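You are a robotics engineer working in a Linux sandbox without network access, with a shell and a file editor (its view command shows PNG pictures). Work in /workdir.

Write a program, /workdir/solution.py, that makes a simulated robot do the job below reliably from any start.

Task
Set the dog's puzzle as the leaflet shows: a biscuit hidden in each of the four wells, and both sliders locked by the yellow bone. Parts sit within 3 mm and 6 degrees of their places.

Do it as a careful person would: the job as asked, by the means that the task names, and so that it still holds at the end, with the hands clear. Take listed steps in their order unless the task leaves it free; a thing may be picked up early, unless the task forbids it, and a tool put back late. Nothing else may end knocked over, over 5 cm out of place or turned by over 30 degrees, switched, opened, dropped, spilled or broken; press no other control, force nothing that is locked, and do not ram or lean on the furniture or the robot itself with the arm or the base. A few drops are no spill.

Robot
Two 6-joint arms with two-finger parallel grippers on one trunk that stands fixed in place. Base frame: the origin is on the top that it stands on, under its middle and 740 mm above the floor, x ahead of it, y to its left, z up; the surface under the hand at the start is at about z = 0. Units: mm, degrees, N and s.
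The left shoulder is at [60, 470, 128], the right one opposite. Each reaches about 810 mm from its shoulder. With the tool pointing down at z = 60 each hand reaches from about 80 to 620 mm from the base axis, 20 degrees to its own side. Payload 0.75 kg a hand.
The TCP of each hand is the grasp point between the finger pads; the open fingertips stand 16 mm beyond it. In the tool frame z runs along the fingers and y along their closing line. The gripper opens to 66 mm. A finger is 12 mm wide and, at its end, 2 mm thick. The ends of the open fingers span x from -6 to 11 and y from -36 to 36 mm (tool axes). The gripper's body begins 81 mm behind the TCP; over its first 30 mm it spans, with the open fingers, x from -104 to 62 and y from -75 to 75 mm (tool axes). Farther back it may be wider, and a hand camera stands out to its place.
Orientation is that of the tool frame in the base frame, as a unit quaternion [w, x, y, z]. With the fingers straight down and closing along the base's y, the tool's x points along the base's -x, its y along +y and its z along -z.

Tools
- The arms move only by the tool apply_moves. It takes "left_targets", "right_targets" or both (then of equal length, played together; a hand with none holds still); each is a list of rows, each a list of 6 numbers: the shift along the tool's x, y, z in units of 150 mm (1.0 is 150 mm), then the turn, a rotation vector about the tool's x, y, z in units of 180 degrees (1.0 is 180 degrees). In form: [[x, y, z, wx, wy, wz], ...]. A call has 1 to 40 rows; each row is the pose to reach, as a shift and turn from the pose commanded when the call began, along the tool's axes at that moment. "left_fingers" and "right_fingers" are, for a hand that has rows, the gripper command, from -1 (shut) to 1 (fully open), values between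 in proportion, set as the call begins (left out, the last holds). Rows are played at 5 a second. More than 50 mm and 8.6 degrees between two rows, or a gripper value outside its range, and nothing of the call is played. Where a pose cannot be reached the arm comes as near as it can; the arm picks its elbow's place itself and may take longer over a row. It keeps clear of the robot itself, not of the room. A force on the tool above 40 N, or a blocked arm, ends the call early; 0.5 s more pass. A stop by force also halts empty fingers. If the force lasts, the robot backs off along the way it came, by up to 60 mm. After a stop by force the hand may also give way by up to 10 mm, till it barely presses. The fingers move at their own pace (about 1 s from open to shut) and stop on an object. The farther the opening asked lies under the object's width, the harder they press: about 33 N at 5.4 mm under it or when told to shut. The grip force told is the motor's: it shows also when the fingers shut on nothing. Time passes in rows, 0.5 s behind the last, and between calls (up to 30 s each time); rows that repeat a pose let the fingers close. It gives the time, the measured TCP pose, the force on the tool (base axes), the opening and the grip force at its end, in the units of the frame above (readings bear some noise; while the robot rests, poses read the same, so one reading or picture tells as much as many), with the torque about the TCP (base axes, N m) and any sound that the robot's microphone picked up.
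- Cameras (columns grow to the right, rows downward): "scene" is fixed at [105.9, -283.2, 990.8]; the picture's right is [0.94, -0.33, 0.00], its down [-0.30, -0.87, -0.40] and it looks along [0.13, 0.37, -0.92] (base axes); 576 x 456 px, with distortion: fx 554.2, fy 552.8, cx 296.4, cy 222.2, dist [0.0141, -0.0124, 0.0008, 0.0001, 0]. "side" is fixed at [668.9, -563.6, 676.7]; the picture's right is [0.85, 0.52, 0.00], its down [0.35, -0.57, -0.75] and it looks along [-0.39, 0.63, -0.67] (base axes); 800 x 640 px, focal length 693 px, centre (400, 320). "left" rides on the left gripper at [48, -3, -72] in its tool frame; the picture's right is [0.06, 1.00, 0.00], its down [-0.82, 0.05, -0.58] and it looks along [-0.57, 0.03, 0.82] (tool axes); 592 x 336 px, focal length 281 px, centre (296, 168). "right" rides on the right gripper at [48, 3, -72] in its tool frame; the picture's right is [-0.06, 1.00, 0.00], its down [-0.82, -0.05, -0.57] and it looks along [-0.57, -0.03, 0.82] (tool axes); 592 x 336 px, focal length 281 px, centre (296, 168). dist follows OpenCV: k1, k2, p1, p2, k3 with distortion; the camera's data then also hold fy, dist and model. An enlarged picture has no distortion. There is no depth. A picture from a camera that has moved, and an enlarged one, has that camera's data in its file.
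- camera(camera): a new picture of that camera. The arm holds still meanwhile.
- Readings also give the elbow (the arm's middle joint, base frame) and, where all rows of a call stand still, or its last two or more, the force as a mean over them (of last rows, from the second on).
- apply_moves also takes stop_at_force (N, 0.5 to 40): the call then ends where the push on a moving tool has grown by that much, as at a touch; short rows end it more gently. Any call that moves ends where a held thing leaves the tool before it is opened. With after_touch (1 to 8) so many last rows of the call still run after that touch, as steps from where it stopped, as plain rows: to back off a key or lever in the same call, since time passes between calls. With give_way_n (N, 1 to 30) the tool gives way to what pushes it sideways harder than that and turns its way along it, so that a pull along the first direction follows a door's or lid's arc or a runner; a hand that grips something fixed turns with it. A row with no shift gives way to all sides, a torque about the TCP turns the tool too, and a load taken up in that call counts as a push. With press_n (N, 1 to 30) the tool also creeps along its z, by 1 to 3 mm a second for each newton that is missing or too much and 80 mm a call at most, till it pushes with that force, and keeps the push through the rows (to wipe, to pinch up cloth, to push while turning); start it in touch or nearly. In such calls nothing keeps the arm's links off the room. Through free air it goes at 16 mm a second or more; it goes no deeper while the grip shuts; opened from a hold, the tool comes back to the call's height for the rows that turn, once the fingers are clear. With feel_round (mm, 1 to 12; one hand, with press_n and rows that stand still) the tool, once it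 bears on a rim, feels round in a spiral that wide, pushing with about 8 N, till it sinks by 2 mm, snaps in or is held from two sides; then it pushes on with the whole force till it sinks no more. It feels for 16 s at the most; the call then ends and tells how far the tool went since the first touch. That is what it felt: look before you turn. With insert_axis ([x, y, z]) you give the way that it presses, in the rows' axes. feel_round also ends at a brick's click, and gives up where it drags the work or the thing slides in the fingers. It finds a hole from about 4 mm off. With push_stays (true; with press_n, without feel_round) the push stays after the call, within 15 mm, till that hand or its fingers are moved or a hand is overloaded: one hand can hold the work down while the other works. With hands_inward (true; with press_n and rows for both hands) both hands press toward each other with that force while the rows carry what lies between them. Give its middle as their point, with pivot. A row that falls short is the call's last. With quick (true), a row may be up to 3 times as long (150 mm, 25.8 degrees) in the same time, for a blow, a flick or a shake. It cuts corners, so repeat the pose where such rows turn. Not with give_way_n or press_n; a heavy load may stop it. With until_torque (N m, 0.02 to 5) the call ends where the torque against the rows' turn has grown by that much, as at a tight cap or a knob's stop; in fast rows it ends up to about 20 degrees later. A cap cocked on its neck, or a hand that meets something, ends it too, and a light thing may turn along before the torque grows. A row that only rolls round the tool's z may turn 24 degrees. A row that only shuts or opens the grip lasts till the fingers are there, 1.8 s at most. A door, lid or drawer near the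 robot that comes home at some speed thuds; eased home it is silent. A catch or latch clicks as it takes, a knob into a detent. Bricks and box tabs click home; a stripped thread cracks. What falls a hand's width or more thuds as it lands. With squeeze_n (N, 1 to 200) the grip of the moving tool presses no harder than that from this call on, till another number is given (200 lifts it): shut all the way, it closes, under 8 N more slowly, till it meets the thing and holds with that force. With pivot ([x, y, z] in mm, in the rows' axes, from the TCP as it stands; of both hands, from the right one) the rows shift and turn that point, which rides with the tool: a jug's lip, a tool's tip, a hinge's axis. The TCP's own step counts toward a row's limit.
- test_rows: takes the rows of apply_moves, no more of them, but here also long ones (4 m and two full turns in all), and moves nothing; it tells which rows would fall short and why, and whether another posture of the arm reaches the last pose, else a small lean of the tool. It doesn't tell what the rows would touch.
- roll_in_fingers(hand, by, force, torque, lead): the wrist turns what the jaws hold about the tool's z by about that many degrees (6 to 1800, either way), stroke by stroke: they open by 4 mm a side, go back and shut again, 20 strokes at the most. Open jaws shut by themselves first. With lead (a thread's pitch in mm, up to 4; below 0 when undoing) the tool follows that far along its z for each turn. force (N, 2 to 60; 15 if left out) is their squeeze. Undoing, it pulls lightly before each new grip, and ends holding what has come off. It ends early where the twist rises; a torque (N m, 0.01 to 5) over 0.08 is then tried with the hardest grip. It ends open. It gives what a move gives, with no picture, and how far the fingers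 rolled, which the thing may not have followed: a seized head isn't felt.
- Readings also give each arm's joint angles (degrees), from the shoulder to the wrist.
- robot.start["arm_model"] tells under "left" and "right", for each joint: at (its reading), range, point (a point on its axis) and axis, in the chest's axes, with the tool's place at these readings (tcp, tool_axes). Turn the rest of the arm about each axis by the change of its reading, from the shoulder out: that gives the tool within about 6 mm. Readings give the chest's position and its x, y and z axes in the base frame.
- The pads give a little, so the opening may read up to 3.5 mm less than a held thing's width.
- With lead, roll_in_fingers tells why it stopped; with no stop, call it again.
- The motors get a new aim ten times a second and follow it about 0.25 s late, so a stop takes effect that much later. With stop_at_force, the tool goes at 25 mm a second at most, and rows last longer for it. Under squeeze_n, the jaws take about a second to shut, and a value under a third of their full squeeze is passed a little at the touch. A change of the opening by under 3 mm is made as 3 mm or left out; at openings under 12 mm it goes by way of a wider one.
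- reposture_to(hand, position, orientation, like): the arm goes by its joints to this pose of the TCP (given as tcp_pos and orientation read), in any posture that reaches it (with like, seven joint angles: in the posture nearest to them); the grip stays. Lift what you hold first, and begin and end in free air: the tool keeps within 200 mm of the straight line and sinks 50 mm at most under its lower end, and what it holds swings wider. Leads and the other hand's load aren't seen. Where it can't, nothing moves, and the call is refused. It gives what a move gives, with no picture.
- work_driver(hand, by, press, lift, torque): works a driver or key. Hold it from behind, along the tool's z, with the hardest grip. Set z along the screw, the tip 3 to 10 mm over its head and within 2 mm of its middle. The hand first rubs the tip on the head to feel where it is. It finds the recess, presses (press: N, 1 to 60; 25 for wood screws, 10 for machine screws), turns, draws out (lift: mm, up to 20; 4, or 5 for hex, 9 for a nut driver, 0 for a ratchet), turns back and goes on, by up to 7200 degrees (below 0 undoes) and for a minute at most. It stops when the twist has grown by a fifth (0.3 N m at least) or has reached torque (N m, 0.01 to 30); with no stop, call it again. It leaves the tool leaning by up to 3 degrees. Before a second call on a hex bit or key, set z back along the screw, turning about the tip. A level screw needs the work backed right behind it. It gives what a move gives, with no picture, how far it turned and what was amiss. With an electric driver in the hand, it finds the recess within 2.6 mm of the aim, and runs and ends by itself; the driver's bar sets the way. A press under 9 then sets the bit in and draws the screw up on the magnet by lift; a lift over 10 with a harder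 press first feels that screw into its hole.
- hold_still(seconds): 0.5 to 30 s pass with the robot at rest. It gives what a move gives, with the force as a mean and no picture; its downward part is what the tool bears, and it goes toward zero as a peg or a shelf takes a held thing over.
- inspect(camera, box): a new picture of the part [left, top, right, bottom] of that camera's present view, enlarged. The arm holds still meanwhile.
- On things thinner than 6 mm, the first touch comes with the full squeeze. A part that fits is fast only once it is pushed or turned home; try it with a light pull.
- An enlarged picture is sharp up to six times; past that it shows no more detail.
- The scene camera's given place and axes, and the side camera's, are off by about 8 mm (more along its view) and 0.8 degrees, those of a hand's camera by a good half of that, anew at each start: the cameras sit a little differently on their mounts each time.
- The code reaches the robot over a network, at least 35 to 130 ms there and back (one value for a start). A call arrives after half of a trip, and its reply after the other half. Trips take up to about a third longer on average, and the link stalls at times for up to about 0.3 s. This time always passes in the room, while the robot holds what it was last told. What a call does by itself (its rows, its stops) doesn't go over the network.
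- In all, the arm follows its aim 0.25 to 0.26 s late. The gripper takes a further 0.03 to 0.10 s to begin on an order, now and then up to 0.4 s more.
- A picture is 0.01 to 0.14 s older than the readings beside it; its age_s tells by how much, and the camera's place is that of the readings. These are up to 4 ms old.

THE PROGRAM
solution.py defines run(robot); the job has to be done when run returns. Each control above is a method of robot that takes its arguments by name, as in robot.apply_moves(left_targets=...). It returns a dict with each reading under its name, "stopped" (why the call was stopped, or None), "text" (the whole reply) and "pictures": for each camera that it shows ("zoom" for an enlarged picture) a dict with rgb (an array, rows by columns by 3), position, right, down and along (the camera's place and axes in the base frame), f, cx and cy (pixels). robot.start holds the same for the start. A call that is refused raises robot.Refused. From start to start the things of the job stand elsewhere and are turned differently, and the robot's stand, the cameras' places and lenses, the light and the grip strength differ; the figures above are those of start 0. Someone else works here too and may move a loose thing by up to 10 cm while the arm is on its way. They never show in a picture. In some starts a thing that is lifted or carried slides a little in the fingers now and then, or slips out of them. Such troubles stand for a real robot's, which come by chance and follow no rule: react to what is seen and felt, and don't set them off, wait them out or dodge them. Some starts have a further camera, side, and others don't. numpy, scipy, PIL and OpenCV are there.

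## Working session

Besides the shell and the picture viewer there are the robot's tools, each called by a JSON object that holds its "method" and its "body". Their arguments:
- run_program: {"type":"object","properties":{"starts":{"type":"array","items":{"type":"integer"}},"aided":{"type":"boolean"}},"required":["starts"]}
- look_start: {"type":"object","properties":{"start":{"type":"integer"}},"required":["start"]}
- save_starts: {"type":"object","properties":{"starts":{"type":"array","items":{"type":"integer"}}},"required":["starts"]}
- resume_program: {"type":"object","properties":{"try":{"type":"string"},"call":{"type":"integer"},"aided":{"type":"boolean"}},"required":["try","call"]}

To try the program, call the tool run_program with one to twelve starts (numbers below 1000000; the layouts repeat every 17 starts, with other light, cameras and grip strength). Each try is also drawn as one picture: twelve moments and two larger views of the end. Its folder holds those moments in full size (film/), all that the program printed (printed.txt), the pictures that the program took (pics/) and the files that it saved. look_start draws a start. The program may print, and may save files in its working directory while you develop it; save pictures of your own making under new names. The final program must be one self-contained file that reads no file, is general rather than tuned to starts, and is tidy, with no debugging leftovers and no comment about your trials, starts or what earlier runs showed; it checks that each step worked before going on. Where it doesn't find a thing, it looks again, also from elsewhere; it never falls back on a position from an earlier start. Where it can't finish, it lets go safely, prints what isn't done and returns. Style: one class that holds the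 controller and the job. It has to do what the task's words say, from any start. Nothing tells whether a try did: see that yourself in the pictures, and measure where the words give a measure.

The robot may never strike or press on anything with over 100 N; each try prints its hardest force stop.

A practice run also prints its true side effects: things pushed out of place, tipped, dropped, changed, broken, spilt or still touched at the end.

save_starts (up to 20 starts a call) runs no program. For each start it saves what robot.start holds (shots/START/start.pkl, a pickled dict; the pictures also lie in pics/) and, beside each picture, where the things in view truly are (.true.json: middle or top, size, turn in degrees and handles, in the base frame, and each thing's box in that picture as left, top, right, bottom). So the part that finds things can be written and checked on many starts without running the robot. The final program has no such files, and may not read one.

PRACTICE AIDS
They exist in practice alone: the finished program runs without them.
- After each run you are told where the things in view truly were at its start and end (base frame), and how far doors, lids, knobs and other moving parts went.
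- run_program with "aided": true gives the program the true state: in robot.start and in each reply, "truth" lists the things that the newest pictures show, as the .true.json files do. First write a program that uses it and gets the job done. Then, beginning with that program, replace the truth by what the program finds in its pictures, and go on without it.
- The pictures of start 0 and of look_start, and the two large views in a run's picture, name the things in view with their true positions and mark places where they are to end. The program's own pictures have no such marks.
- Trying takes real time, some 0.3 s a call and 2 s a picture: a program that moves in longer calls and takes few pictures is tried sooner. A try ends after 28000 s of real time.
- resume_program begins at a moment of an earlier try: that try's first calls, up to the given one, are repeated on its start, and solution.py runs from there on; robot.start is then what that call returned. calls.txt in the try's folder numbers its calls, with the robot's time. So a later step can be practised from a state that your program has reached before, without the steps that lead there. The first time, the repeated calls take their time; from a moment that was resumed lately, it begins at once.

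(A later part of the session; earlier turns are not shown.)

```bash
cd /workdir; cat src/e_control.py
```

```text
# ---------------------------------------------------------------- the controller and the job

YAWS = np.arange(24) * 15 * DEG
LEANS = np.array([0, 10, -10, 20, -20, 30]) * DEG
SLANT, ASIDE = 7 * DEG, 4.5
CRUISE, CLEARANCE = 72.0, 20.0
PATIENCE = 10
SWEEP = grid((380, 220, 60), (-300, -130, 130, 300), (0,))


class PuzzleSetter:
    """A step that meets with a setback raises RuntimeError; the hand then lets go and the step begins anew."""

    def __init__(self, robot):
        self.robot = robot
        self.arms = [arm_of(robot.start, side) for side in ('left', 'right')]
        self.cameras = {name: Record(table=table_colour(picture), frame=camera_pose(picture))
                        for name, picture in robot.start['pictures'].items() if name in ('scene', 'side')}
        self.body = [(0, 0, 50, 60), (0, 0, 36, 400)]
        self.body += [(*arm.shoulder[:2], *size) for arm in self.arms for size in ((105, 25), (78, 190))]
        self.board = self.leaflet = None
        self.loose, self.disproved, self.places = [], [], leaflet_places()
        self.setbacks, self.shaken, self.chance = 0, False, np.random.default_rng(0)
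        for arm in self.arms:
            arm.table = table_colour(robot.start['pictures'][arm.side])
            self.take_readings(arm, robot.start)
            arm.aim = arm.joints + USUAL_LEAD.mean(0)

    @property
    def placed(self):
        return [place.part for place in self.places if place.part]

    def things(self, but=None):
        """Kind and pose of each part that lies open on the table or the board."""
        on_top = [part for part in self.placed if part.kind is not BISCUIT]
        return [(part.kind, part.pose) for part in self.loose if part is not but] + \
            [(part.kind, self.board @ part.pose) for part in on_top if part is not but]

    def missing(self, kind):
        """How many parts of a kind are not accounted for."""
        known = self.loose + self.placed + [arm.held for arm in self.arms if arm.held]
        return kind.count - sum(part.kind is kind for part in known)

    def undone(self):
        return [place for place in self.places if not done(place)]

    # ------------------------------------------------------------ moving

    def take_readings(self, arm, reply):
        arm.opening = reply[arm.side + '_width']
        self.locate(arm, pose_of_quaternion(reply[arm.side + '_tcp_pos'], reply[arm.side + '_orientation']))

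    def locate(self, arm, read):
        arm.joints = joints_of(arm, read)
        arm.tool = true_tool(arm, arm.joints, arm.errors)

    def send(self, arm, aims, **options):
        """Plays joint aims as rows."""
        steps = [step for before, aim in zip([arm.aim] + aims, aims) for step in short_steps(arm, before, aim)]
        for first in range(0, len(steps), 40):
            batch, start = steps[first:first + 40], tool_of(arm, arm.aim)
            rows = [(difference(start, tool_of(arm, aim)) / np.repeat((150, np.pi), 3)).tolist() for aim in batch]
            try:
                reply = self.robot.apply_moves(**{arm.side + '_targets': rows}, **options)
            except self.robot.Refused as refusal:
                raise RuntimeError(f'a move was refused: {refusal}') from refusal
            self.take_readings(arm, reply)
            arm.aim, arm.parked = batch[-1], False
            if reply['stopped'] or 'out of reach' in reply['text']:
                last_played = min(batch, key=lambda aim: abs(aim - arm.joints).sum())
                arm.aim, arm.halted = arm.joints.copy() if reply['stopped'] else last_played, True
                raise RuntimeError(f'the {arm.side} hand was stopped: {reply["stopped"] or "out of reach"}')

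    def restate_aim(self, arm):
        """Commands the arm's pose outright, since a stop leaves in doubt from where the rows count."""
        arm.aim = arm.joints + arm.lead.mean(0)
        tool = tool_of(arm, arm.aim)
        with suppress(self.robot.Refused):
            self.take_readings(arm, self.robot.reposture_to(
                hand=arm.side, position=tool[:3, 3].tolist(), orientation=quaternion_of(tool).tolist(),
                like=np.insert(arm.aim / DEG, 2, 0).tolist()))
        arm.halted = False

    def set_fingers(self, arm, opening, squeeze=200):
        command = float(np.clip(2 * opening / FULL_OPENING - 1, -1, 1))
        self.send(arm, [arm.aim], squeeze_n=squeeze, **{arm.side + '_fingers': command})
        for _ in range(4):
            before = arm.opening
            if abs(before - opening) < 1.5:
                break
            self.send(arm, [arm.aim])
            if abs(arm.opening - before) < 0.3:
                break

    def follow(self, arm, path, force=None):
        """Takes the joints along a path, aiming ahead by what their friction needs; force is for work in touch."""
        path, joints = np.array(path), np.arange(6)
        moving = abs(path - arm.joints).max(0) > LEAST_TURN
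        forward, before, aims, push = path[-1] > arm.joints, arm.joints, [], 0
        if force is not None:
            push = force @ jacobian_of(arm, path[-1], tool_of(arm, path[-1])[:3, 3])[:3] / STIFFNESS
            moving |= abs(push) > LEAST_TURN
        for point in path:
            forward = np.where(abs(point - before) > 0.1 * LEAST_TURN, point > before, forward)
            aims.append(np.where(moving, point + arm.lead[forward.astype(int), joints] + push, arm.aim))
            before = point
        self.send(arm, aims + aims[-1:])
        if force is None:
            change = np.clip(arm.aim - arm.joints - arm.lead[forward.astype(int), joints], -DEG, DEG) * moving
            arm.lead += change * np.where(np.array([~forward, forward]), 0.8, 0.3)
            arm.lead = np.clip(arm.lead, USUAL_LEAD - 2.5 * DEG, USUAL_LEAD + 2.5 * DEG)
            arm.lead[1] = np.maximum(arm.lead[1], arm.lead[0] + 0.5 * (USUAL_LEAD[1] - USUAL_LEAD[0]))

    def glide(self, arm, tool, pace=25.0, force=None):
        goal = joints_for(arm, tool)
        if stretch(arm, tool) > 0.992 or abs(goal[5] - arm.joints[5]) > np.pi or (abs(goal) > 174 * DEG).any():
            raise RuntimeError(f'the {arm.side} hand cannot reach that far')
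        self.follow(arm, course(arm, arm.joints, goal, pace), force)

    def settle(self, arm, tool, flat, height, point=FINGERTIP * Z):
        """Brings a point of the tool to within flat and height of its place, sparing the sticky shoulder if it can."""
        goal = transform(tool, point)
        for _ in range(8):
            here = transform(arm.tool, point)
            miss = np.r_[goal - here, rotation_vector(tool[:3, :3] @ arm.tool[:3, :3].T)]
            if near_enough(miss, flat, height):
                return
            if np.linalg.norm(miss[:3]) > 7 or np.linalg.norm(miss[3:]) > 2.5 * DEG:
                self.glide(arm, tool, 10)
                continue
            weights = np.array([1, 1, 0.6, 40, 40, 60])
            slopes = np.vstack([jacobian_of(arm, arm.joints, here) * weights[:, None], np.diag([3, 120, 15, 8, 5, 3])])
            turn = np.linalg.lstsq(slopes, np.r_[miss * weights, np.zeros(6)], rcond=None)[0]
            self.follow(arm, [arm.joints + turn / 2, arm.joints + turn])
        if np.linalg.norm(goal - transform(arm.tool, point)) > 8:
            raise RuntimeError(f'the {arm.side} hand does not get to its place')

    def room(self, tool, opening, ignore=None, load=None):
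        """By how much a gripper and its load clear everything but the ignored part, beyond what they need."""
        local = hand_points(opening)
        if load:
            rim = transform(load.grip, turned(((load.kind.radius, 0),), count=8))
            local = np.vstack([local, np.c_[rim, np.full(len(rim), 2)]])
        points = transform(tool, local[:, :3])
        posts = [(*at[:2, 3], radius, at[2, 3] + height)
                 for kind, at in self.things(ignore) for radius, height in kind.posts]
        distance = np.minimum(post_distance(points, self.body + posts), points[:, 2] + 12 * (local[:, 3] < 4))
        if self.board is not None:
            distance = np.minimum(distance, board_distance(points, self.board))
        if self.leaflet:
            distance = np.minimum(distance, leaflet_distance(points, self.leaflet.pose))
        return (distance - local[:, 3]).min()

    def lowest(self, arm, tool):
        """The height of the fingertips, or of the foot of their load."""
        points = transform(arm.held.grip, np.vstack(arm.held.kind.solids)) if arm.held else FINGERTIP * Z[None]
        return transform(tool, points)[:, 2].min()

    def rise(self, arm, height):
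        """Goes straight up till nothing of the hand or its load is lower than height."""
        lift = height - self.lowest(arm, arm.tool)
        if lift > 8:
            self.glide(arm, drawn_in(arm, raised(arm.tool, lift)), 18)

    def travel(self, arm, tool, pace=36.0):
        """Goes over everything to a pose in free air, by way of the middle of the arm's range if need be."""
        for other in self.arms:
            if other is not arm and not other.parked and arm.parked is not None:
                self.park(other)
        self.rise(arm, CRUISE)
        start, end = arm.joints, joints_for(arm, tool)
        routes = [[]]
        for lift in (25, 50, 80):
            over = [joints_for(arm, drawn_in(arm, raised(frame, lift))) for frame in (arm.tool, tool)]
            routes += [over[1:], over[:1], over]
        bearings = [-(start[0] + share * (end[0] - start[0])) for share in (0.5, 0.2, 0.8)]
        for radius, height, bearing in grid((400, 300), (150, 210), bearings + [-np.sign(arm.shoulder[1]) * 50 * DEG]):
            point = np.r_[arm.shoulder[:2] + radius * np.array([np.cos(bearing), np.sin(bearing)]), height]
            middle = joints_for(arm, pointing_down(point, bearing))
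            routes.append([np.r_[middle[:5], joints[5]] for joints in (start, end)])
        ends = np.array([arm.tool[:3, 3], tool[:3, 3]])
        at_ends = np.array([self.room(frame, arm.opening, load=arm.held) for frame in (arm.tool, tool)])
        best = None
        for route in routes:
            stops = [start] + route + [end]
            path = [joints for a, b in zip(stops, stops[1:]) for joints in course(arm, a, b, pace)]
            frames = [true_tool(arm, joints, arm.errors) for joints in path]
            rooms = np.array([self.room(frame, arm.opening, load=arm.held) for frame in frames])
            needs = [min(CLEARANCE, *(at_ends + 0.3 * np.linalg.norm(ends - frame[:3, 3], axis=1))) for frame in frames]
            margin = (rooms - needs).min() + 3
            if best is None or margin > best[0] + 2 or margin > 0:
                best = (margin, rooms.min(), path)
            if margin > 0:
                break
        if best[1] < min(0, *at_ends) - 4:
            raise RuntimeError(f'the {arm.side} hand finds no free way')
        self.follow(arm, best[2])

    def park(self, arm, bearing=8 * DEG):
        bearing *= np.sign(arm.shoulder[1])
        point = arm.shoulder + (200 * np.cos(bearing), 200 * np.sin(bearing), 135)
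        arm.parked = None
        self.travel(arm, pointing_down(point, bearing))
        arm.parked = True

    # ------------------------------------------------------------ looking

    def look(self, arm):
        picture = self.robot.camera(camera=arm.side)['pictures'][arm.side]
        self.locate(arm, camera_pose(picture) @ inverse(arm.given_mount))
        view = view_of(picture, arm.table, arm.tool @ arm.mount)
        view.hidden = silhouette(view, arm.tool, [finger_solid(arm.opening, side) for side in (1, -1)])
        return view

    def without(self, view, things):
        """The view with some things, each a pose and its solids, counted as hidden."""
        hidden = view.hidden.copy()
        for frame, solids in things:
            if min(transform(inverse(view.frame) @ frame, solid)[:, 2].max() for solid in solids) > 0:
                hidden |= grown(silhouette(view, frame, solids), 1)
        return altered(view, hidden=hidden)

    def on_board(self):
        return [(self.board @ part.pose, part.kind.solids) for part in self.placed if part.kind is not BISCUIT]

    def singled_out(self, view, kind, frame, but=None):
        """The view without the things that stand before a part at frame or may be mistaken for it."""
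        own, hidden = grown(silhouette(view, frame, kind.solids), 1), view.hidden.copy()
        for other, at in self.things(but):
            before = np.linalg.norm(at[:3, 3] - view.frame[:3, 3]) < np.linalg.norm(frame[:3, 3] - view.frame[:3, 3])
            if (before or other is kind) and apart(at, frame) < 120:
                shown = grown(silhouette(view, at, other.solids), 3) & colour_mask(view, other)
                hidden |= shown & (own == 0) if other is kind else shown
        view = altered(view, hidden=hidden)
        return self.without(view, [(self.board, [BOARD_SOLID])]) if kind is BISCUIT and frame[2, 3] < 4 else view

    def measure_mount(self, arm):
        """Finds how the hand's camera sits, from the dark fingers' outline against the brightest of a few views."""
        brightest = 0
        for bearing in (-40, -16, 8):
            self.park(arm, bearing * DEG)
            self.set_fingers(arm, FULL_OPENING)
            self.send(arm, [arm.aim] * 3)
            picture = self.robot.camera(camera=arm.side)['pictures'][arm.side]
            brightest = np.maximum(brightest, picture['rgb'])
        arm.given_mount = inverse(tool_of(arm, arm.joints)) @ camera_pose(picture)
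        fit = fit_mount(view_of({**picture, 'rgb': brightest}, arm.table, arm.given_mount), arm.opening)
        if fit.share < 0.85:
            raise RuntimeError(f'the {arm.side} camera does not show the fingers clearly')
        arm.mount = inverse(fit.pose) @ arm.given_mount

    def track_board(self, arm, view, search=True):
        """Updates the board's pose from a hand's view; tells whether the view shows it well enough."""
        load = [(arm.tool @ arm.held.grip, arm.held.kind.solids)] if arm.held else []
        for spread, reaches, least in ((spread_of(2, 0.7, 0.25, 1), (6, 4, 3, 2, 2), 0.8),
                                       (spread_of(8, 1, 0.3, 4), (20, 14, 9, 6, 4, 2, 2), 0.68)):
            fit = fit_board(self.without(view, load + self.on_board()), levelled(self.board), spread, reaches)
            if fit.share > least and fit.count > 50:
                break
        else:
            fit = search and find_board(self.without(view, load), self.board[:3, 3], 120, spread_of(30, 1, 0.3, 8))
            if not fit or fit.share < 0.68 or fit.count < 120:
                return False
        self.board = fit.pose
        return True

    def notice(self, view, close=True):
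        """Updates the list of loose parts from a view, and gives those that it shows."""
        fixed = [(self.board, [BOARD_SOLID])] + self.on_board()
        view = self.without(view, fixed + ([(self.leaflet.pose, [LEAFLET_SOLID])] if self.leaflet else []))
        bare = ((view.saturation < 0.14) & (robot_pixels(view) == 0)).astype(np.uint8)
        shown = []
        for kind in KINDS:
            known = [part for part in self.loose if part.kind is kind]
            disproved = [part for part in self.disproved if part.kind is kind and not close]
            for fit in find_parts(view, kind, 1 if close else 4):
                if any(apart(part.pose, fit.pose) < 15 for part in disproved):
                    continue
                part = next((part for part in known if apart(part.pose, fit.pose) < 22), None)
                if part is None:
                    part = Part(kind, fit.pose)
                    self.loose.append(part)
                part.pose = fit.pose
                shown.append(part)
            for part in known:
                if part not in shown and sample(bare, project(view, part.pose, turned(((7, 8),), count=6))).all():
                    self.forget(part)
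            mine = sorted((part for part in self.loose if part.kind is kind), key=shown.__contains__)
            for part in mine[:max(0, -self.missing(kind))]:
                self.forget(part)
        return shown

    def forget(self, part):
        self.loose = [other for other in self.loose if other is not part]

    def fixed_view(self, name):
        camera = self.cameras[name]
        return view_of(self.robot.camera(camera=name)['pictures'][name], camera.table, camera.frame)

    def survey(self, register=False):
        """Looks over the table with the arms parked; register sets the fixed cameras by the board's known pose."""
        for arm in self.arms:
            if not arm.parked:
                self.park(arm)
        for name in sorted(self.cameras, reverse=True):
            camera, view = self.cameras[name], self.fixed_view(name)
            fit = find_board(view, np.array([280.0, 0.0]), 400, spread_of(30, 15, 1, 5))
            if fit and fit.count > 250:
                gap = difference(fit.pose, self.board) if register else np.full(6, np.inf)
                if np.hypot(gap[0], gap[1]) > 50 or abs(gap[5]) > 4 * DEG:
                    self.board = levelled(fit.pose)
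                view.frame = camera.frame = levelled(self.board) @ inverse(fit.pose) @ view.frame
            leaflet = find_leaflet(view)
            if leaflet.score > (0.9 * self.leaflet.score if self.leaflet else 0.65):
                self.leaflet = leaflet
            if self.board is not None:
                self.notice(view, close=False)

    def viewpoint(self, arm, point, roll, distance=125, lean=0.0, ahead=8.0):
        """A free tool pose that brings a point into the clear part of the hand camera's view, or as near as may be."""
        bearing = np.arctan2(*(point - arm.shoulder)[1::-1])
        tool = pointing_down(point, bearing + roll, lean)
        tool = tool @ pose((ahead, 0, -distance))
        for _ in range(40):
            if within_reach(arm, tool, joints_for(arm, tool)) and stretch(arm, tool) < 0.93 and \
                    self.room(tool, FULL_OPENING) > 25:
                return tool
            tool[:3, 3] += 10 * unit(arm.shoulder + (250, 0, 80) - tool[:3, 3])
        return None

    def views_of(self, point, rolls=(0,)):
        """Yields a hand and its view of a point, from each of these sides that a hand gets to."""
        for roll in rolls:
            tools = [(arm, self.viewpoint(arm, point, roll * DEG)) for arm in self.arms]
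            tools = [(arm, tool) for arm, tool in tools if tool is not None]
            if tools:
                arm, tool = min(tools, key=lambda entry: apart(entry[1], pose(point)) + 40 * entry[0].parked)
                self.travel(arm, tool)
                self.set_fingers(arm, FULL_OPENING)
                yield arm, self.look(arm)

    def unexplained(self, view, kind):
        """The view without the leaflet and the known parts of a kind."""
        things = [(at, other.solids) for other, at in self.things() if other is kind]
        return self.without(view, things + ([(self.leaflet.pose, [LEAFLET_SOLID])] if self.leaflet else []))

    def search(self, kind):
        """Looks with the hands for the missing parts of a kind: on the board, where their colour shows, all round."""
        points = [transform(self.board, (x, y, BOARD_TOP)) for x, y in grid((-50, 50), (CHANNEL_Y, 45))]
        points += [place for name in self.cameras
                   for _, place in blobs(self.unexplained(self.fixed_view(name), kind), kind, FLOOR / 2)]
        points += list(SWEEP)
        for index, point in enumerate(points):
            if any(np.linalg.norm(point[:2] - other[:2]) < 40 for other in points[:index]):
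                continue
            for arm, view in self.views_of(point, (0, 50)):
                on_board = self.track_board(arm, view, search=False)
                self.notice(view)
                for place in self.undone():
                    if on_board and place.kind is kind is BISCUIT and not place.part and self.missing(kind):
                        at = self.sighted(view, place, place.rest)
                        place.part = None if at is None else Part(kind, at)
                fit = self.missing(kind) and find_stray(self.unexplained(view, kind), kind, self.board)
                if fit:
                    self.loose.append(Part(kind, fit.pose))
                if not self.missing(kind):
                    return
        raise LookupError(f'a {kind.name} is not to be found')

    def search_board(self):
        for point in SWEEP:
            for _, view in self.views_of(point):
                fit = find_board(view, point, 160, spread_of(30, 15, 4, 8))
                if fit and fit.share > 0.8 and fit.count > 150:
                    self.board = levelled(fit.pose)
                    return
        raise LookupError('the board is not to be found')

    def calibrate(self):
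        """Finds the errors in both arms' readings by looking at the board from several sides."""
        sightings, start = [], self.board
        for arm in self.arms:
            for roll, distance, lean in ((-70, 125, 5), (0, 170, 18), (70, 125, 5), (0, 110, -5), (-30, 150, 25)):
                if sum(other is arm for other, _, _ in sightings) >= 3:
                    break
                tool = self.viewpoint(arm, transform(self.board, BOARD_TOP * Z), roll * DEG, distance, lean * DEG, -15)
                if tool is None:
                    continue
                self.travel(arm, tool)
                fit = find_board(self.look(arm), self.board[:3, 3], 130, spread_of(30, 15, 4, 8))
                if fit and fit.share > 0.8 and fit.count > 150:
                    fit.pose = inverse(arm.tool) @ fit.pose
                    sightings.append((arm, arm.joints, fit))
                    errors, self.board = calibrated(self.arms, sightings, start)
                    for each, own in zip(self.arms, errors):
                        each.errors = own
                        self.locate(each, tool_of(each, each.joints))
        if not all(any(other is arm for other, _, _ in sightings) for arm in self.arms):
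            self.board = None
            raise RuntimeError('a hand did not get to see the board')

    def prepare(self):
        for arm in self.arms:
            self.measure_mount(arm)
        self.survey()
        if self.board is None:
            self.search_board()
        self.calibrate()
        self.survey(register=True)
```

```bash
cd /workdir; cat src/c_vision.py
```

```text
# ---------------------------------------------------------------- pictures

def table_colour(picture):
    rgb = picture['rgb'].astype(np.float32)
    _, saturation, value = cv2.split(cv2.cvtColor(rgb / 255, cv2.COLOR_RGB2HSV))
    grey = (saturation < 0.3) & (value > 0.3) & (value < 0.75)
    return np.median(rgb[grey], 0) if grey.sum() > 500 else np.full(3, 135.0, np.float32)


def camera_pose(picture):
    return pose_of_axes(picture['position'], [picture['right'], picture['down'], picture['along']])


def view_of(picture, table, frame):
    """A picture with the table's colour scaled to (1, 1, 1), taken by a camera at frame."""
    rgb = cv2.GaussianBlur(picture['rgb'].astype(np.float32), (0, 0), 0.7) / table
    hue, saturation, value = cv2.split(cv2.cvtColor(rgb, cv2.COLOR_RGB2HSV))
    return Record(rgb=rgb, hue=np.where(hue > 300, hue - 360, hue), saturation=saturation, value=value, frame=frame,
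                  f=picture['f'], centre=np.array([picture['cx'], picture['cy']]) - 0.5,
                  glare=picture['rgb'].max(2) > 247, hidden=np.zeros(value.shape, np.uint8))


def project(view, frame, points):
    local = transform(inverse(view.frame) @ frame, points)
    return view.centre + view.f * local[..., :2] / np.maximum(local[..., 2:], 1.0)


def on_plane(view, pixel, height):
    ray = view.frame[:3, :3] @ np.r_[(pixel - view.centre) / view.f, 1]
    return view.frame[:3, 3] + ray * (height - view.frame[2, 3]) / min(ray[2], -0.05)


def sample(image, pixels, outside=0):
    pixels = np.clip(pixels, -100, 5000).astype(np.float32)
    flat = pixels if pixels.ndim == 3 else pixels[None]
    values = cv2.remap(image, flat, None, cv2.INTER_LINEAR, borderMode=cv2.BORDER_CONSTANT, borderValue=(outside,) * 3)
    return values if pixels.ndim == 3 else values[0]


def silhouette(view, frame, solids, corner=(0, 0), shape=None):
    mask = np.zeros(shape or view.value.shape, np.uint8)
    for solid in solids:
        pixels = np.clip(project(view, frame, solid) - corner, -5000, 5000)
        cv2.fillConvexPoly(mask, cv2.convexHull((pixels * 8).astype(np.int32)), 1, cv2.LINE_8, 3)
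    return mask


def grown(mask, pixels):
    return cv2.dilate(mask.astype(np.uint8), cv2.getStructuringElement(cv2.MORPH_ELLIPSE, (2 * pixels + 1,) * 2))


def robot_pixels(view):
    """Broad dark and grey patches, and what is known to be hidden."""
    dark = ((view.value < 0.5) & (view.saturation < 0.35)).astype(np.uint8)
    return view.hidden | cv2.morphologyEx(dark, cv2.MORPH_OPEN, np.ones((5, 5), np.uint8))


def colour_mask(view, kind):
    return (view.hue > kind.hue[0]) & (view.hue < kind.hue[1]) & (view.saturation > kind.palest) & (view.value > 0.2)


def wood_mask(view):
    return (view.hue > 17) & (view.hue < 42) & (view.saturation > 0.3) & (view.value > 0.2)


# ---------------------------------------------------------------- fitting shapes to edges

def edge_offsets(image, pixels, normals, reach, polar, least):
    """How far along each normal the nearest strong edge lies, and whether there is one."""
    steps = np.arange(-reach - 1, reach + 1.01, 0.5)
    line = pixels[:, None] + normals[:, None] * steps[:, None]
    aside = (normals[:, ::-1] * (1.2, -1.2))[:, None]
    profile = sum(sample(image, line + side * aside, np.nan) for side in (-1, 0, 1)) / 3
    slope = np.nan_to_num(profile[:, 2:] - profile[:, :-2]).reshape(len(pixels), len(steps) - 2, -1)
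    strength = np.linalg.norm(slope, axis=2) * (slope.sum(2) * np.reshape(polar, (-1, 1)) >= 0)
    before, middle, after = strength[:, :-2], strength[:, 1:-1], strength[:, 2:]
    score = middle * (middle >= before) * (middle >= after) * np.exp(-0.8 * (steps[2:-2] / reach) ** 2)
    rows, best = np.arange(len(pixels)), score.argmax(1)
    a, b, c = before[rows, best], middle[rows, best], after[rows, best]
    fine = np.clip(0.5 * (a - c) / np.minimum(a - 2 * b + c, -1e-6), -1, 1)
    return steps[2:-2][best] + 0.5 * fine, (score.max(1) > 0) & (b > least)


def edge_outline(view, frame, edges):
    points = edges[:, :3]
    pixels = project(view, frame, points)
    normals = unit(project(view, frame, points + 0.1 * edges[:, 3:6]) - pixels)[:, ::-1] * (1, -1)
    side = ((project(view, frame, points + 0.1 * edges[:, 6:9]) - pixels) * normals).sum(1)
    return points, pixels, normals * np.sign(side)[:, None], edges[:, 9]


def solid_outline(view, frame, solids):
    """Points on the outline of a union of convex solids, with normals that point into it."""
    hulls = []
    for solid in solids:
        pixels = project(view, frame, solid)
        ring = cv2.convexHull(pixels.astype(np.float32), returnPoints=False)[:, 0]
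        sides = np.roll(pixels[ring], -1, 0) - pixels[ring]
        hulls.append((solid[ring], pixels[ring], np.linalg.norm(sides, axis=1), unit(sides)[:, ::-1] * (-1, 1)))
    spacing = max(2.0, max(hull[2].sum() for hull in hulls) / 160)
    points, normals = [], []
    for corners, _, lengths, inward in hulls:
        run = np.r_[0, np.cumsum(lengths)]
        at = np.arange(spacing / 2, run[-1], spacing)
        side = np.searchsorted(run, at, 'right') - 1
        share = ((at - run[side]) / lengths[side])[:, None]
        ring = corners[side] * (1 - share) + np.roll(corners, -1, 0)[side] * share
        pixels, free = project(view, frame, ring), np.ones(len(ring), bool)
        for other, outline, _, other_inward in hulls:
            if other is not corners:
                free &= ((pixels[:, None] - outline) * other_inward).sum(2).min(1) < -0.3
        points.append(ring[free])
        normals.append(inward[side][free])
    points = np.vstack(points)
    return points, project(view, frame, points), np.vstack(normals), np.ones(len(points))


def fit_edges(view, image, outline, start, spread, reaches, least, hidden, prior=None):
    """The pose near start whose outline lies on the image's edges; spread is how far it may stray from the prior."""
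    frame, prior, firmness = start, start if prior is None else prior, np.diag(1 / np.square(spread))
    fit = Record(pose=start, share=0.0, count=0, doubt=np.diag(np.square(spread)))
    for reach in reaches:
        points, pixels, normals, polar = outline(frame)
        seen = sample(hidden, pixels, 1) == 0 if len(points) else np.zeros(0, bool)
        if seen.sum() < 8:
            return fit
        points, pixels, normals, polar = points[seen], pixels[seen], normals[seen], polar[seen]
        offsets, found = edge_offsets(image, pixels, normals, reach, polar, least)
        goals = pixels + normals * offsets[:, None]
        for _ in range(3):
            relative = inverse(view.frame) @ frame
            local = transform(relative, points)
            flat = local[:, :2] / local[:, 2:]
            misses = ((goals - view.centre - view.f * flat) * normals).sum(1)
            pull = (np.c_[normals, -(normals * flat).sum(1)] * view.f / local[:, 2:]) @ relative[:3, :3]
            jacobian = np.c_[pull, np.cross(points, pull)]
            weighted = jacobian.T * found / (1 + (misses / max(0.6, reach / 4)) ** 2)
            doubt = np.linalg.inv(weighted @ jacobian + firmness)
            step = doubt @ (weighted @ misses + firmness @ difference(frame, prior))
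            frame = frame @ pose(step[:3], step[3:])
        agree = found & (abs(misses) < 1.2)
        fit = Record(pose=frame, share=agree.mean(), count=agree.sum(), doubt=doubt)
    return fit


def spread_of(flat, height, lean, turn):
    return np.array([flat, flat, height, lean * DEG, lean * DEG, turn * DEG])


def fit_mount(view, opening):
    """The camera's true pose in the tool frame, from the outline of the fingers; view.frame is the given one."""
    edges = finger_edges(opening)
    fits = [fit_edges(view, view.rgb, lambda frame: edge_outline(view, frame, edges), pose(view.frame[:3, :3] @ shift),
                      spread_of(8, 8, 0.6, 0.6), (24, 16, 12, 9, 7, 5, 3, 2, 2), 0.14, view.hidden, pose())
            for shift in grid((-6, 0, 6), (-6, 0, 6), (-10, 0, 10))]
    return max(fits, key=lambda fit: fit.count)


# ---------------------------------------------------------------- the board

def in_sight(view, board, points):
    """Which points of the board's frame the board itself doesn't hide."""
    ways = unit(transform(inverse(board), view.frame[:3, 3]) - points)
    rays = points[:, None] + ways[:, None] * np.arange(1.5, 45, 1.5)[:, None]
    return (board_height(rays[..., 0], rays[..., 1]) < rays[..., 2]).all(1)


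def fit_board(view, start, spread, reaches):
    edges = BOARD_EDGES[in_sight(view, start, BOARD_EDGES[:, :3])]
    coloured = (view.saturation > 0.35) & ((view.hue < 14) | (view.hue > 60))
    return fit_edges(view, view.rgb, lambda frame: edge_outline(view, frame, edges), start, spread, reaches, 0.03,
                     grown(robot_pixels(view) | coloured, 2))


def board_guesses(view, middle, span, count=3):
    """The likeliest poses of the board within span of middle, from its pattern of cream and wood seen from above."""
    cell, half = 3.0, 50
    steps = np.arange(-half - int(span / cell), half + int(span / cell) + 1) * cell
    ground = np.c_[grid(steps, steps) + middle[:2], np.full(len(steps) ** 2, BOARD_TOP)]
    pixels = project(view, pose(), ground).reshape(len(steps), len(steps), 2)
    warmth = 1 - view.rgb[..., 2] / np.maximum(view.rgb[..., 0], 0.05)
    wood = wood_mask(view) | view.glare & (warmth > 0.18) & (view.hue > 17) & (view.hue < 90)
    plain = (view.saturation < 0.3) & (view.value > 0.6) & ~wood
    cream = plain * np.clip((warmth - 0.04) / 0.06, view.glare, 1) * np.clip((view.value - 0.85) / 0.3, 0, 1)
    layers = np.dstack([cream, wood, plain - cream]) * (robot_pixels(view) == 0)[..., None]
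    plan = sample(layers.astype(np.float32), pixels)
    local = np.c_[grid(*[np.arange(-half, half + 1) * cell] * 2), np.zeros((2 * half + 1) ** 2)]
    found = []
    for yaw in np.arange(0, 360, 6) * DEG:
        x, y, _ = (local @ rotation(Z * yaw)).T
        height, rim = board_height(x, y), (abs(x) < 123) & (abs(y) < 110)
        pattern = np.select([height[:, None] == BOARD_TOP, height[:, None] > 0, rim[:, None]],
                            [(1, -1.5, -1), (-1.5, 2, -1.5), (-2, -0.2, 0.3)], 0.0)
        score = cv2.matchTemplate(plan, pattern.reshape(2 * half + 1, -1, 3).astype(np.float32), cv2.TM_CCORR)
        i, j = np.unravel_index(score.argmax(), score.shape)
        found.append((score[i, j], pose((middle[0] + steps[i + half], middle[1] + steps[j + half], 0), Z * yaw)))
    guesses = []
    for score, frame in sorted(found, key=lambda item: -item[0]):
        gaps = [difference(frame, other) for other in guesses]
        if score > 0 and all(np.hypot(gap[0], gap[1]) > 25 or abs(gap[5]) > 20 * DEG for gap in gaps):
            guesses.append(frame)
    return guesses[:count]


def find_board(view, middle, span, spread):
    scale = view.f / np.linalg.norm(view.frame[:3, 3] - np.r_[middle[:2], BOARD_TOP])
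    reaches = [max(2.0, min(reach * scale, 22)) for reach in (12, 9, 7, 5, 3.5, 2.5, 1.5, 1)]
    fits = [fit_board(view, guess, spread, reaches) for guess in board_guesses(view, middle, span)]
    fits = [fit for fit in fits if fit.share > 0.5 and fit.count > 80]
    return max(fits, key=lambda fit: fit.count * fit.share, default=None)


# ---------------------------------------------------------------- the leaflet

def find_leaflet(view):
    """The leaflet's pose and how well it shows: print on its face, paper against the table along its lower edges."""
    free = grown(robot_pixels(view), 3) == 0
    paper = np.minimum(view.value, 1.5) + 2.5 * (1 - view.rgb[..., 2] / np.maximum(view.rgb[..., 0], 0.05))
    paper = cv2.blur(np.where(free & (view.saturation < 0.25), paper, -100).astype(np.float32), (3, 3))
    paper[paper < 0] = np.nan
    ink = (abs(view.value - cv2.GaussianBlur(view.value, (0, 0), 2)) > 0.05) & free
    ink = np.where(free, np.clip(cv2.blur(ink.astype(np.float32), (21, 21)) * 25 - 1, -1, 1), 0).astype(np.float32)
    foot = X * np.linspace(-0.95, 0.95, 14)[:, None] * LEAFLET_HALF
    flank = LEAFLET_TOP * np.linspace(0.05, 0.7, 6)[:, None]
    rim = np.vstack([foot, flank + X * LEAFLET_HALF, flank - X * LEAFLET_HALF])
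    inward = np.vstack([np.tile(unit(LEAFLET_TOP), (14, 1)), np.tile(-X, (6, 1)), np.tile(X, (6, 1))])
    face = grid((-0.75, -0.25, 0.25, 0.75), (0.15, 0.45, 0.75)) @ np.array([X * LEAFLET_HALF, LEAFLET_TOP])

    def best_of(places, yaws, gap):
        best = (-np.inf, 0.0, places[0])
        for yaw in yaws:
            facing = places[places @ rotation(Z * yaw)[:2, 1] > 0.5 * np.linalg.norm(places, axis=1)]
            if len(facing):
                spots, turn = np.c_[facing, np.zeros(len(facing))][:, None], rotation(-Z * yaw)
                inner, outer = (sample(paper, project(view, pose(), spots + (rim + s * gap * inward) @ turn), np.nan)
                                for s in (1, -1))
                scores = np.nansum(np.clip((inner - outer) / 0.2, -1, 1), axis=1) / len(rim)
                scores += 0.4 * sample(ink, project(view, pose(), spots + face @ turn)).mean(1)
                best = max(best, (scores.max(), yaw, facing[scores.argmax()]), key=lambda item: item[0])
        return best

    _, yaw, place = best_of(grid(np.arange(-400, 750, 12), np.arange(-450, 450, 12)), np.arange(0, 360, 5) * DEG, 14)
    score, yaw, place = best_of(place + grid(*[np.arange(-24, 25, 3)] * 2), yaw + np.arange(-5, 6) * DEG, 7)
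    return Record(pose=pose((*place, 0), Z * yaw), score=score)


# ---------------------------------------------------------------- the loose parts

def colour_contrast(view, kind):
    return np.maximum(view.rgb @ np.array(kind.tint, np.float32), 0) / (0.35 + 0.65 * view.rgb.mean(2))


def without_wood(view, board):
    """The view with the board's wood and its deep shadows turned white, which leaves the more orange biscuits."""
    brown = wood_mask(view) & (grown(silhouette(view, board, [BOARD_SOLID]), 8) > 0)
    yellow, lit = cv2.blur(view.hue - 20 * view.saturation, (3, 3)), view.value > 0.5
    usual = np.clip(np.median(yellow[brown & lit]), 21.5, 26) if (brown & lit).any() else 23
    wood = brown & ((yellow > usual - 3.5) | ~lit)
    return altered(view, rgb=np.where(wood[..., None], np.float32(1), view.rgb), saturation=view.saturation * ~wood,
                   value=np.where(wood, np.float32(1), view.value))


def overlap(view, frame, kind, mask, hidden):
    """How well a part at frame accounts for the pixels of its colour, and what share of it is in sight."""
    pixels = project(view, frame, np.vstack(kind.solids))
    low, high = np.floor(pixels.min(0)).astype(int) - 4, np.ceil(pixels.max(0)).astype(int) + 5
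    if (high - low).max() > 1500:
        return 0.0, 0.0
    window = np.dstack(np.meshgrid(np.arange(low[0], high[0]), np.arange(low[1], high[1])))
    shape = silhouette(view, frame, kind.solids, low, window.shape[:2]) > 0
    free, coloured = sample(hidden, window, 1) == 0, sample(mask, window) > 0
    either = ((shape | coloured) & free).sum()
    return (shape & coloured & free).sum() / max(either, 1), (shape & free).sum() / max(shape.sum(), 1)


def fit_part(view, kind, start, spread, reach, board=None):
    """Fits a part within about reach of start; with the board's pose, by what stands out of the board.

    hug is the share of its outline with its colour inside and none outside; afloat counts the points of the outline
    that show although the board should hide them.
    """
    def outline(frame):
        rows = points, pixels, normals, _ = solid_outline(view, frame, kind.solids)
        if board is None:
            return rows
        seen = in_sight(view, board, transform(inverse(board) @ frame, points)) | (sample(mask, pixels + normals) > 0)
        return [row[seen] for row in rows]

    hidden, mask = robot_pixels(view), colour_mask(view, kind).astype(np.uint8)
    scale = view.f / np.linalg.norm(view.frame[:3, 3] - start[:3, 3])
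    reaches = [max(2.0, min(reach * scale * share, 20)) for share in (1, 0.7, 0.5, 0.3)]
    contrast, near_hidden = colour_contrast(view, kind), grown(hidden, 3)
    flat = np.minimum(contrast, 0.3) + 0.3 * cv2.GaussianBlur(mask.astype(np.float32), (0, 0), 1)
    fit = fit_edges(view, flat, outline, start, spread, reaches, 0.03, near_hidden)
    fit = fit_edges(view, contrast, outline, fit.pose, spread, (2.5, 2), 0.03, near_hidden, start)
    fit.match, fit.seen = overlap(view, fit.pose, kind, mask, grown(hidden, 2))
    points, pixels, normals, _ = outline(fit.pose)
    fit.hug = fit.afloat = 0
    if fit.count:
        inside, brink, outside = (sample(mask, pixels + depth * normals) > 0 for depth in (3.5, 0.5, -3.5))
        free = sample(near_hidden, pixels, 1) == 0
        fit.hug = (inside & ~outside & free).sum() / max(free.sum(), 1)
        if board is not None:
            sunken = ~in_sight(view, board, transform(raised(inverse(board) @ fit.pose, 3), points))
            fit.afloat = (brink & free & sunken).sum()
    return fit


def fit_held_part(view, kind, start, spread, reach, board):
    """Fits a part over the board; the square cover also without its wall, which pales where it mirrors the board."""
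    shapes = [kind]
    if kind is SQUARE_COVER:
        shapes.append(altered(kind, solids=[np.maximum(solid, (-np.inf, -np.inf, 16.5)) for solid in kind.solids]))
    return max((fit_part(view, shape, start, spread, reach, board) for shape in shapes), key=lambda fit: fit.share)


def fit_biscuit(view, board, starts, spread, reaches):
    """The best fit of a biscuit's outline by any change of colour, as it is much like the board's wood."""
    def outline(frame):
        points, pixels, normals, polar = solid_outline(view, frame, BISCUIT.solids)
        seen = in_sight(view, board, transform(raised(inverse(board) @ frame, -1), points))
        return points[seen], pixels[seen], normals[seen], 0 * polar[seen]

    hidden = grown(view.hidden, 3)
    return max((fit_edges(view, view.rgb, outline, start, spread, reaches, 0.04, hidden) for start in starts),
               key=lambda fit: fit.share * fit.count)


def fit_biscuit_in_well(view, board, well):
    """The best fit of the top of a biscuit that lies flat in a well; match is the share of it that has its colour."""
    rim = oval_edge((0, 0, 15), 12.2, 12.2, 40, -1)

    def shown(frame, rows):
        return rows[in_sight(view, board, transform(inverse(board) @ frame, rows[:, :3]))]

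    def outline(frame):
        return edge_outline(view, frame, shown(frame, rim))

    hidden = grown(view.hidden, 3)
    fit = max((fit_edges(view, view.rgb, outline, board @ well @ pose(shift), spread_of(2.5, 0.2, 0.2, 0.1), (3, 2, 2),
                         0.05, hidden) for shift in (0 * X, *turned(((2.2, 0),), count=6))), key=lambda fit: fit.count)
    fit.match = 0.0
    top = project(view, fit.pose, shown(fit.pose, turned(((10, 15), (7, 15), (4, 15)), count=12)))
    if fit.count and len(top):
        free, orange = sample(hidden, top, 1) == 0, colour_mask(without_wood(view, board), BISCUIT)
        fit.match = (sample(orange.astype(np.uint8), top) * free).sum() / max(free.sum(), 1)
    return fit


def blobs(view, kind, floor):
    """The patches of a kind's colour that are about as large as such a part, each with the place that it shows."""
    mask = (colour_mask(view, kind) & (robot_pixels(view) == 0)).astype(np.uint8)
    mask = cv2.morphologyEx(mask, cv2.MORPH_OPEN, np.ones((3, 3)))
    count, labels, stats, centres = cv2.connectedComponentsWithStats(mask)
    found = []
    for label in range(1, count):
        place, area = on_plane(view, centres[label], floor + 0.4 * kind.height), stats[label, cv2.CC_STAT_AREA]
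        distance = np.linalg.norm(view.frame[:3, 3] - place)
        if 0.2 < area / (np.pi * (kind.radius * view.f / distance) ** 2) < 4 and area >= 25 and \
                distance < 0.22 * view.f * kind.radius and -80 < place[0] < 800 and abs(place[1]) < 650:
            found.append(((labels == label).astype(np.uint8), place))
    return found


def find_parts(view, kind, sureness):
    """Fits of all parts of one kind that stand upright on the table; sureness is the spread of the table's height."""
    hidden, fits = robot_pixels(view), []
    for blob, place in blobs(view, kind, 0):
        starts = [pose((*place[:2], 0), Z * yaw) for yaw in np.arange(0, kind.period or 0.1, 15 * DEG)]
        for step in (8, 4):
            starts = sorted(starts, key=lambda frame: -overlap(view, frame, kind, blob, hidden)[0])[:4]
            starts = [pose((*shift, 0)) @ frame for frame in starts for shift in grid(*[(-step, 0, step)] * 2)]
        starts = sorted(starts, key=lambda frame: -overlap(view, frame, kind, blob, hidden)[0])
        askew = [frame for frame in starts if abs(wrapped(heading(frame) - heading(starts[0]), np.pi)) > 0.6]
        spread = spread_of(30, sureness, 0.3, 30 if kind.period else 0.1)
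        fit = max((fit_part(view, kind, frame, spread, 6) for frame in starts[:1] + askew[:1]),
                  key=lambda fit: fit.match + fit.share)
        if min(fit.match, fit.share) > 0.6 and fit.match + fit.share > 1.45 and fit.seen > 0.35:
            fits.append(fit)
    return fits


def clearance(kind, frame, board):
    """How high a part at frame is over the table or the board."""
    skin = np.vstack([np.vstack([solid, (solid + solid[::-1] * (1, 1, 0) + solid * Z) / 2]) for solid in kind.solids])
    x, y, z = transform(inverse(board) @ frame, skin * (0.92, 0.92, 1)).T
    return (z - board_height(x, y)).min()


def stray_spread(kind):
    """How far a part may be from a guess; a biscuit's outline tells little of its height."""
    return spread_of(7, 1, 2.5, 0.1) if kind is BISCUIT else spread_of(7, 7, 12, 12)


def find_stray(view, kind, board):
    """The best fit of a part that lies in any way on the table or the board, or None."""
    view = without_wood(view, board) if kind is BISCUIT else view
    hidden, eye, fits = robot_pixels(view), view.frame[:3, 3], []
    spins = [pose(-0.35 * kind.height * Z, Z * spin) for spin in np.arange(0, kind.period or 0.1, np.pi / 2)]

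    def dropped(turn, ray):
        frame = pose(eye + ray * (eye[2] - 85)) @ turn
        for _ in range(5):
            frame = pose(ray * max(0.8 * clearance(kind, frame, board), -3)) @ frame
        return frame

    for blob, place in blobs(view, kind, FLOOR / 2):
        for tip in (0, 15, 90) if kind is BISCUIT else (0, 15, 35, 60, 90, 120, 150, 180):
            starts = [dropped(pose(turn=Z * yaw) @ pose(turn=X * tip * DEG) @ spin, (place - eye) / (eye[2] - place[2]))
                      for yaw in np.arange(0, 360, 20) * DEG for spin in spins]
            starts.sort(key=lambda frame: -overlap(view, frame, kind, blob, hidden)[0])
            fits += [fit_part(view, kind, frame, stray_spread(kind), 7, board) for frame in starts[:4]]
    fits = [fit for fit in fits if fit.match > 0.7 and fit.share > 0.6 and fit.seen > 0.75
            and abs(clearance(kind, fit.pose, board)) < 9]
    return max(fits, key=lambda fit: 2 * fit.match + fit.share - 0.1 * tilt(fit.pose), default=None)
```

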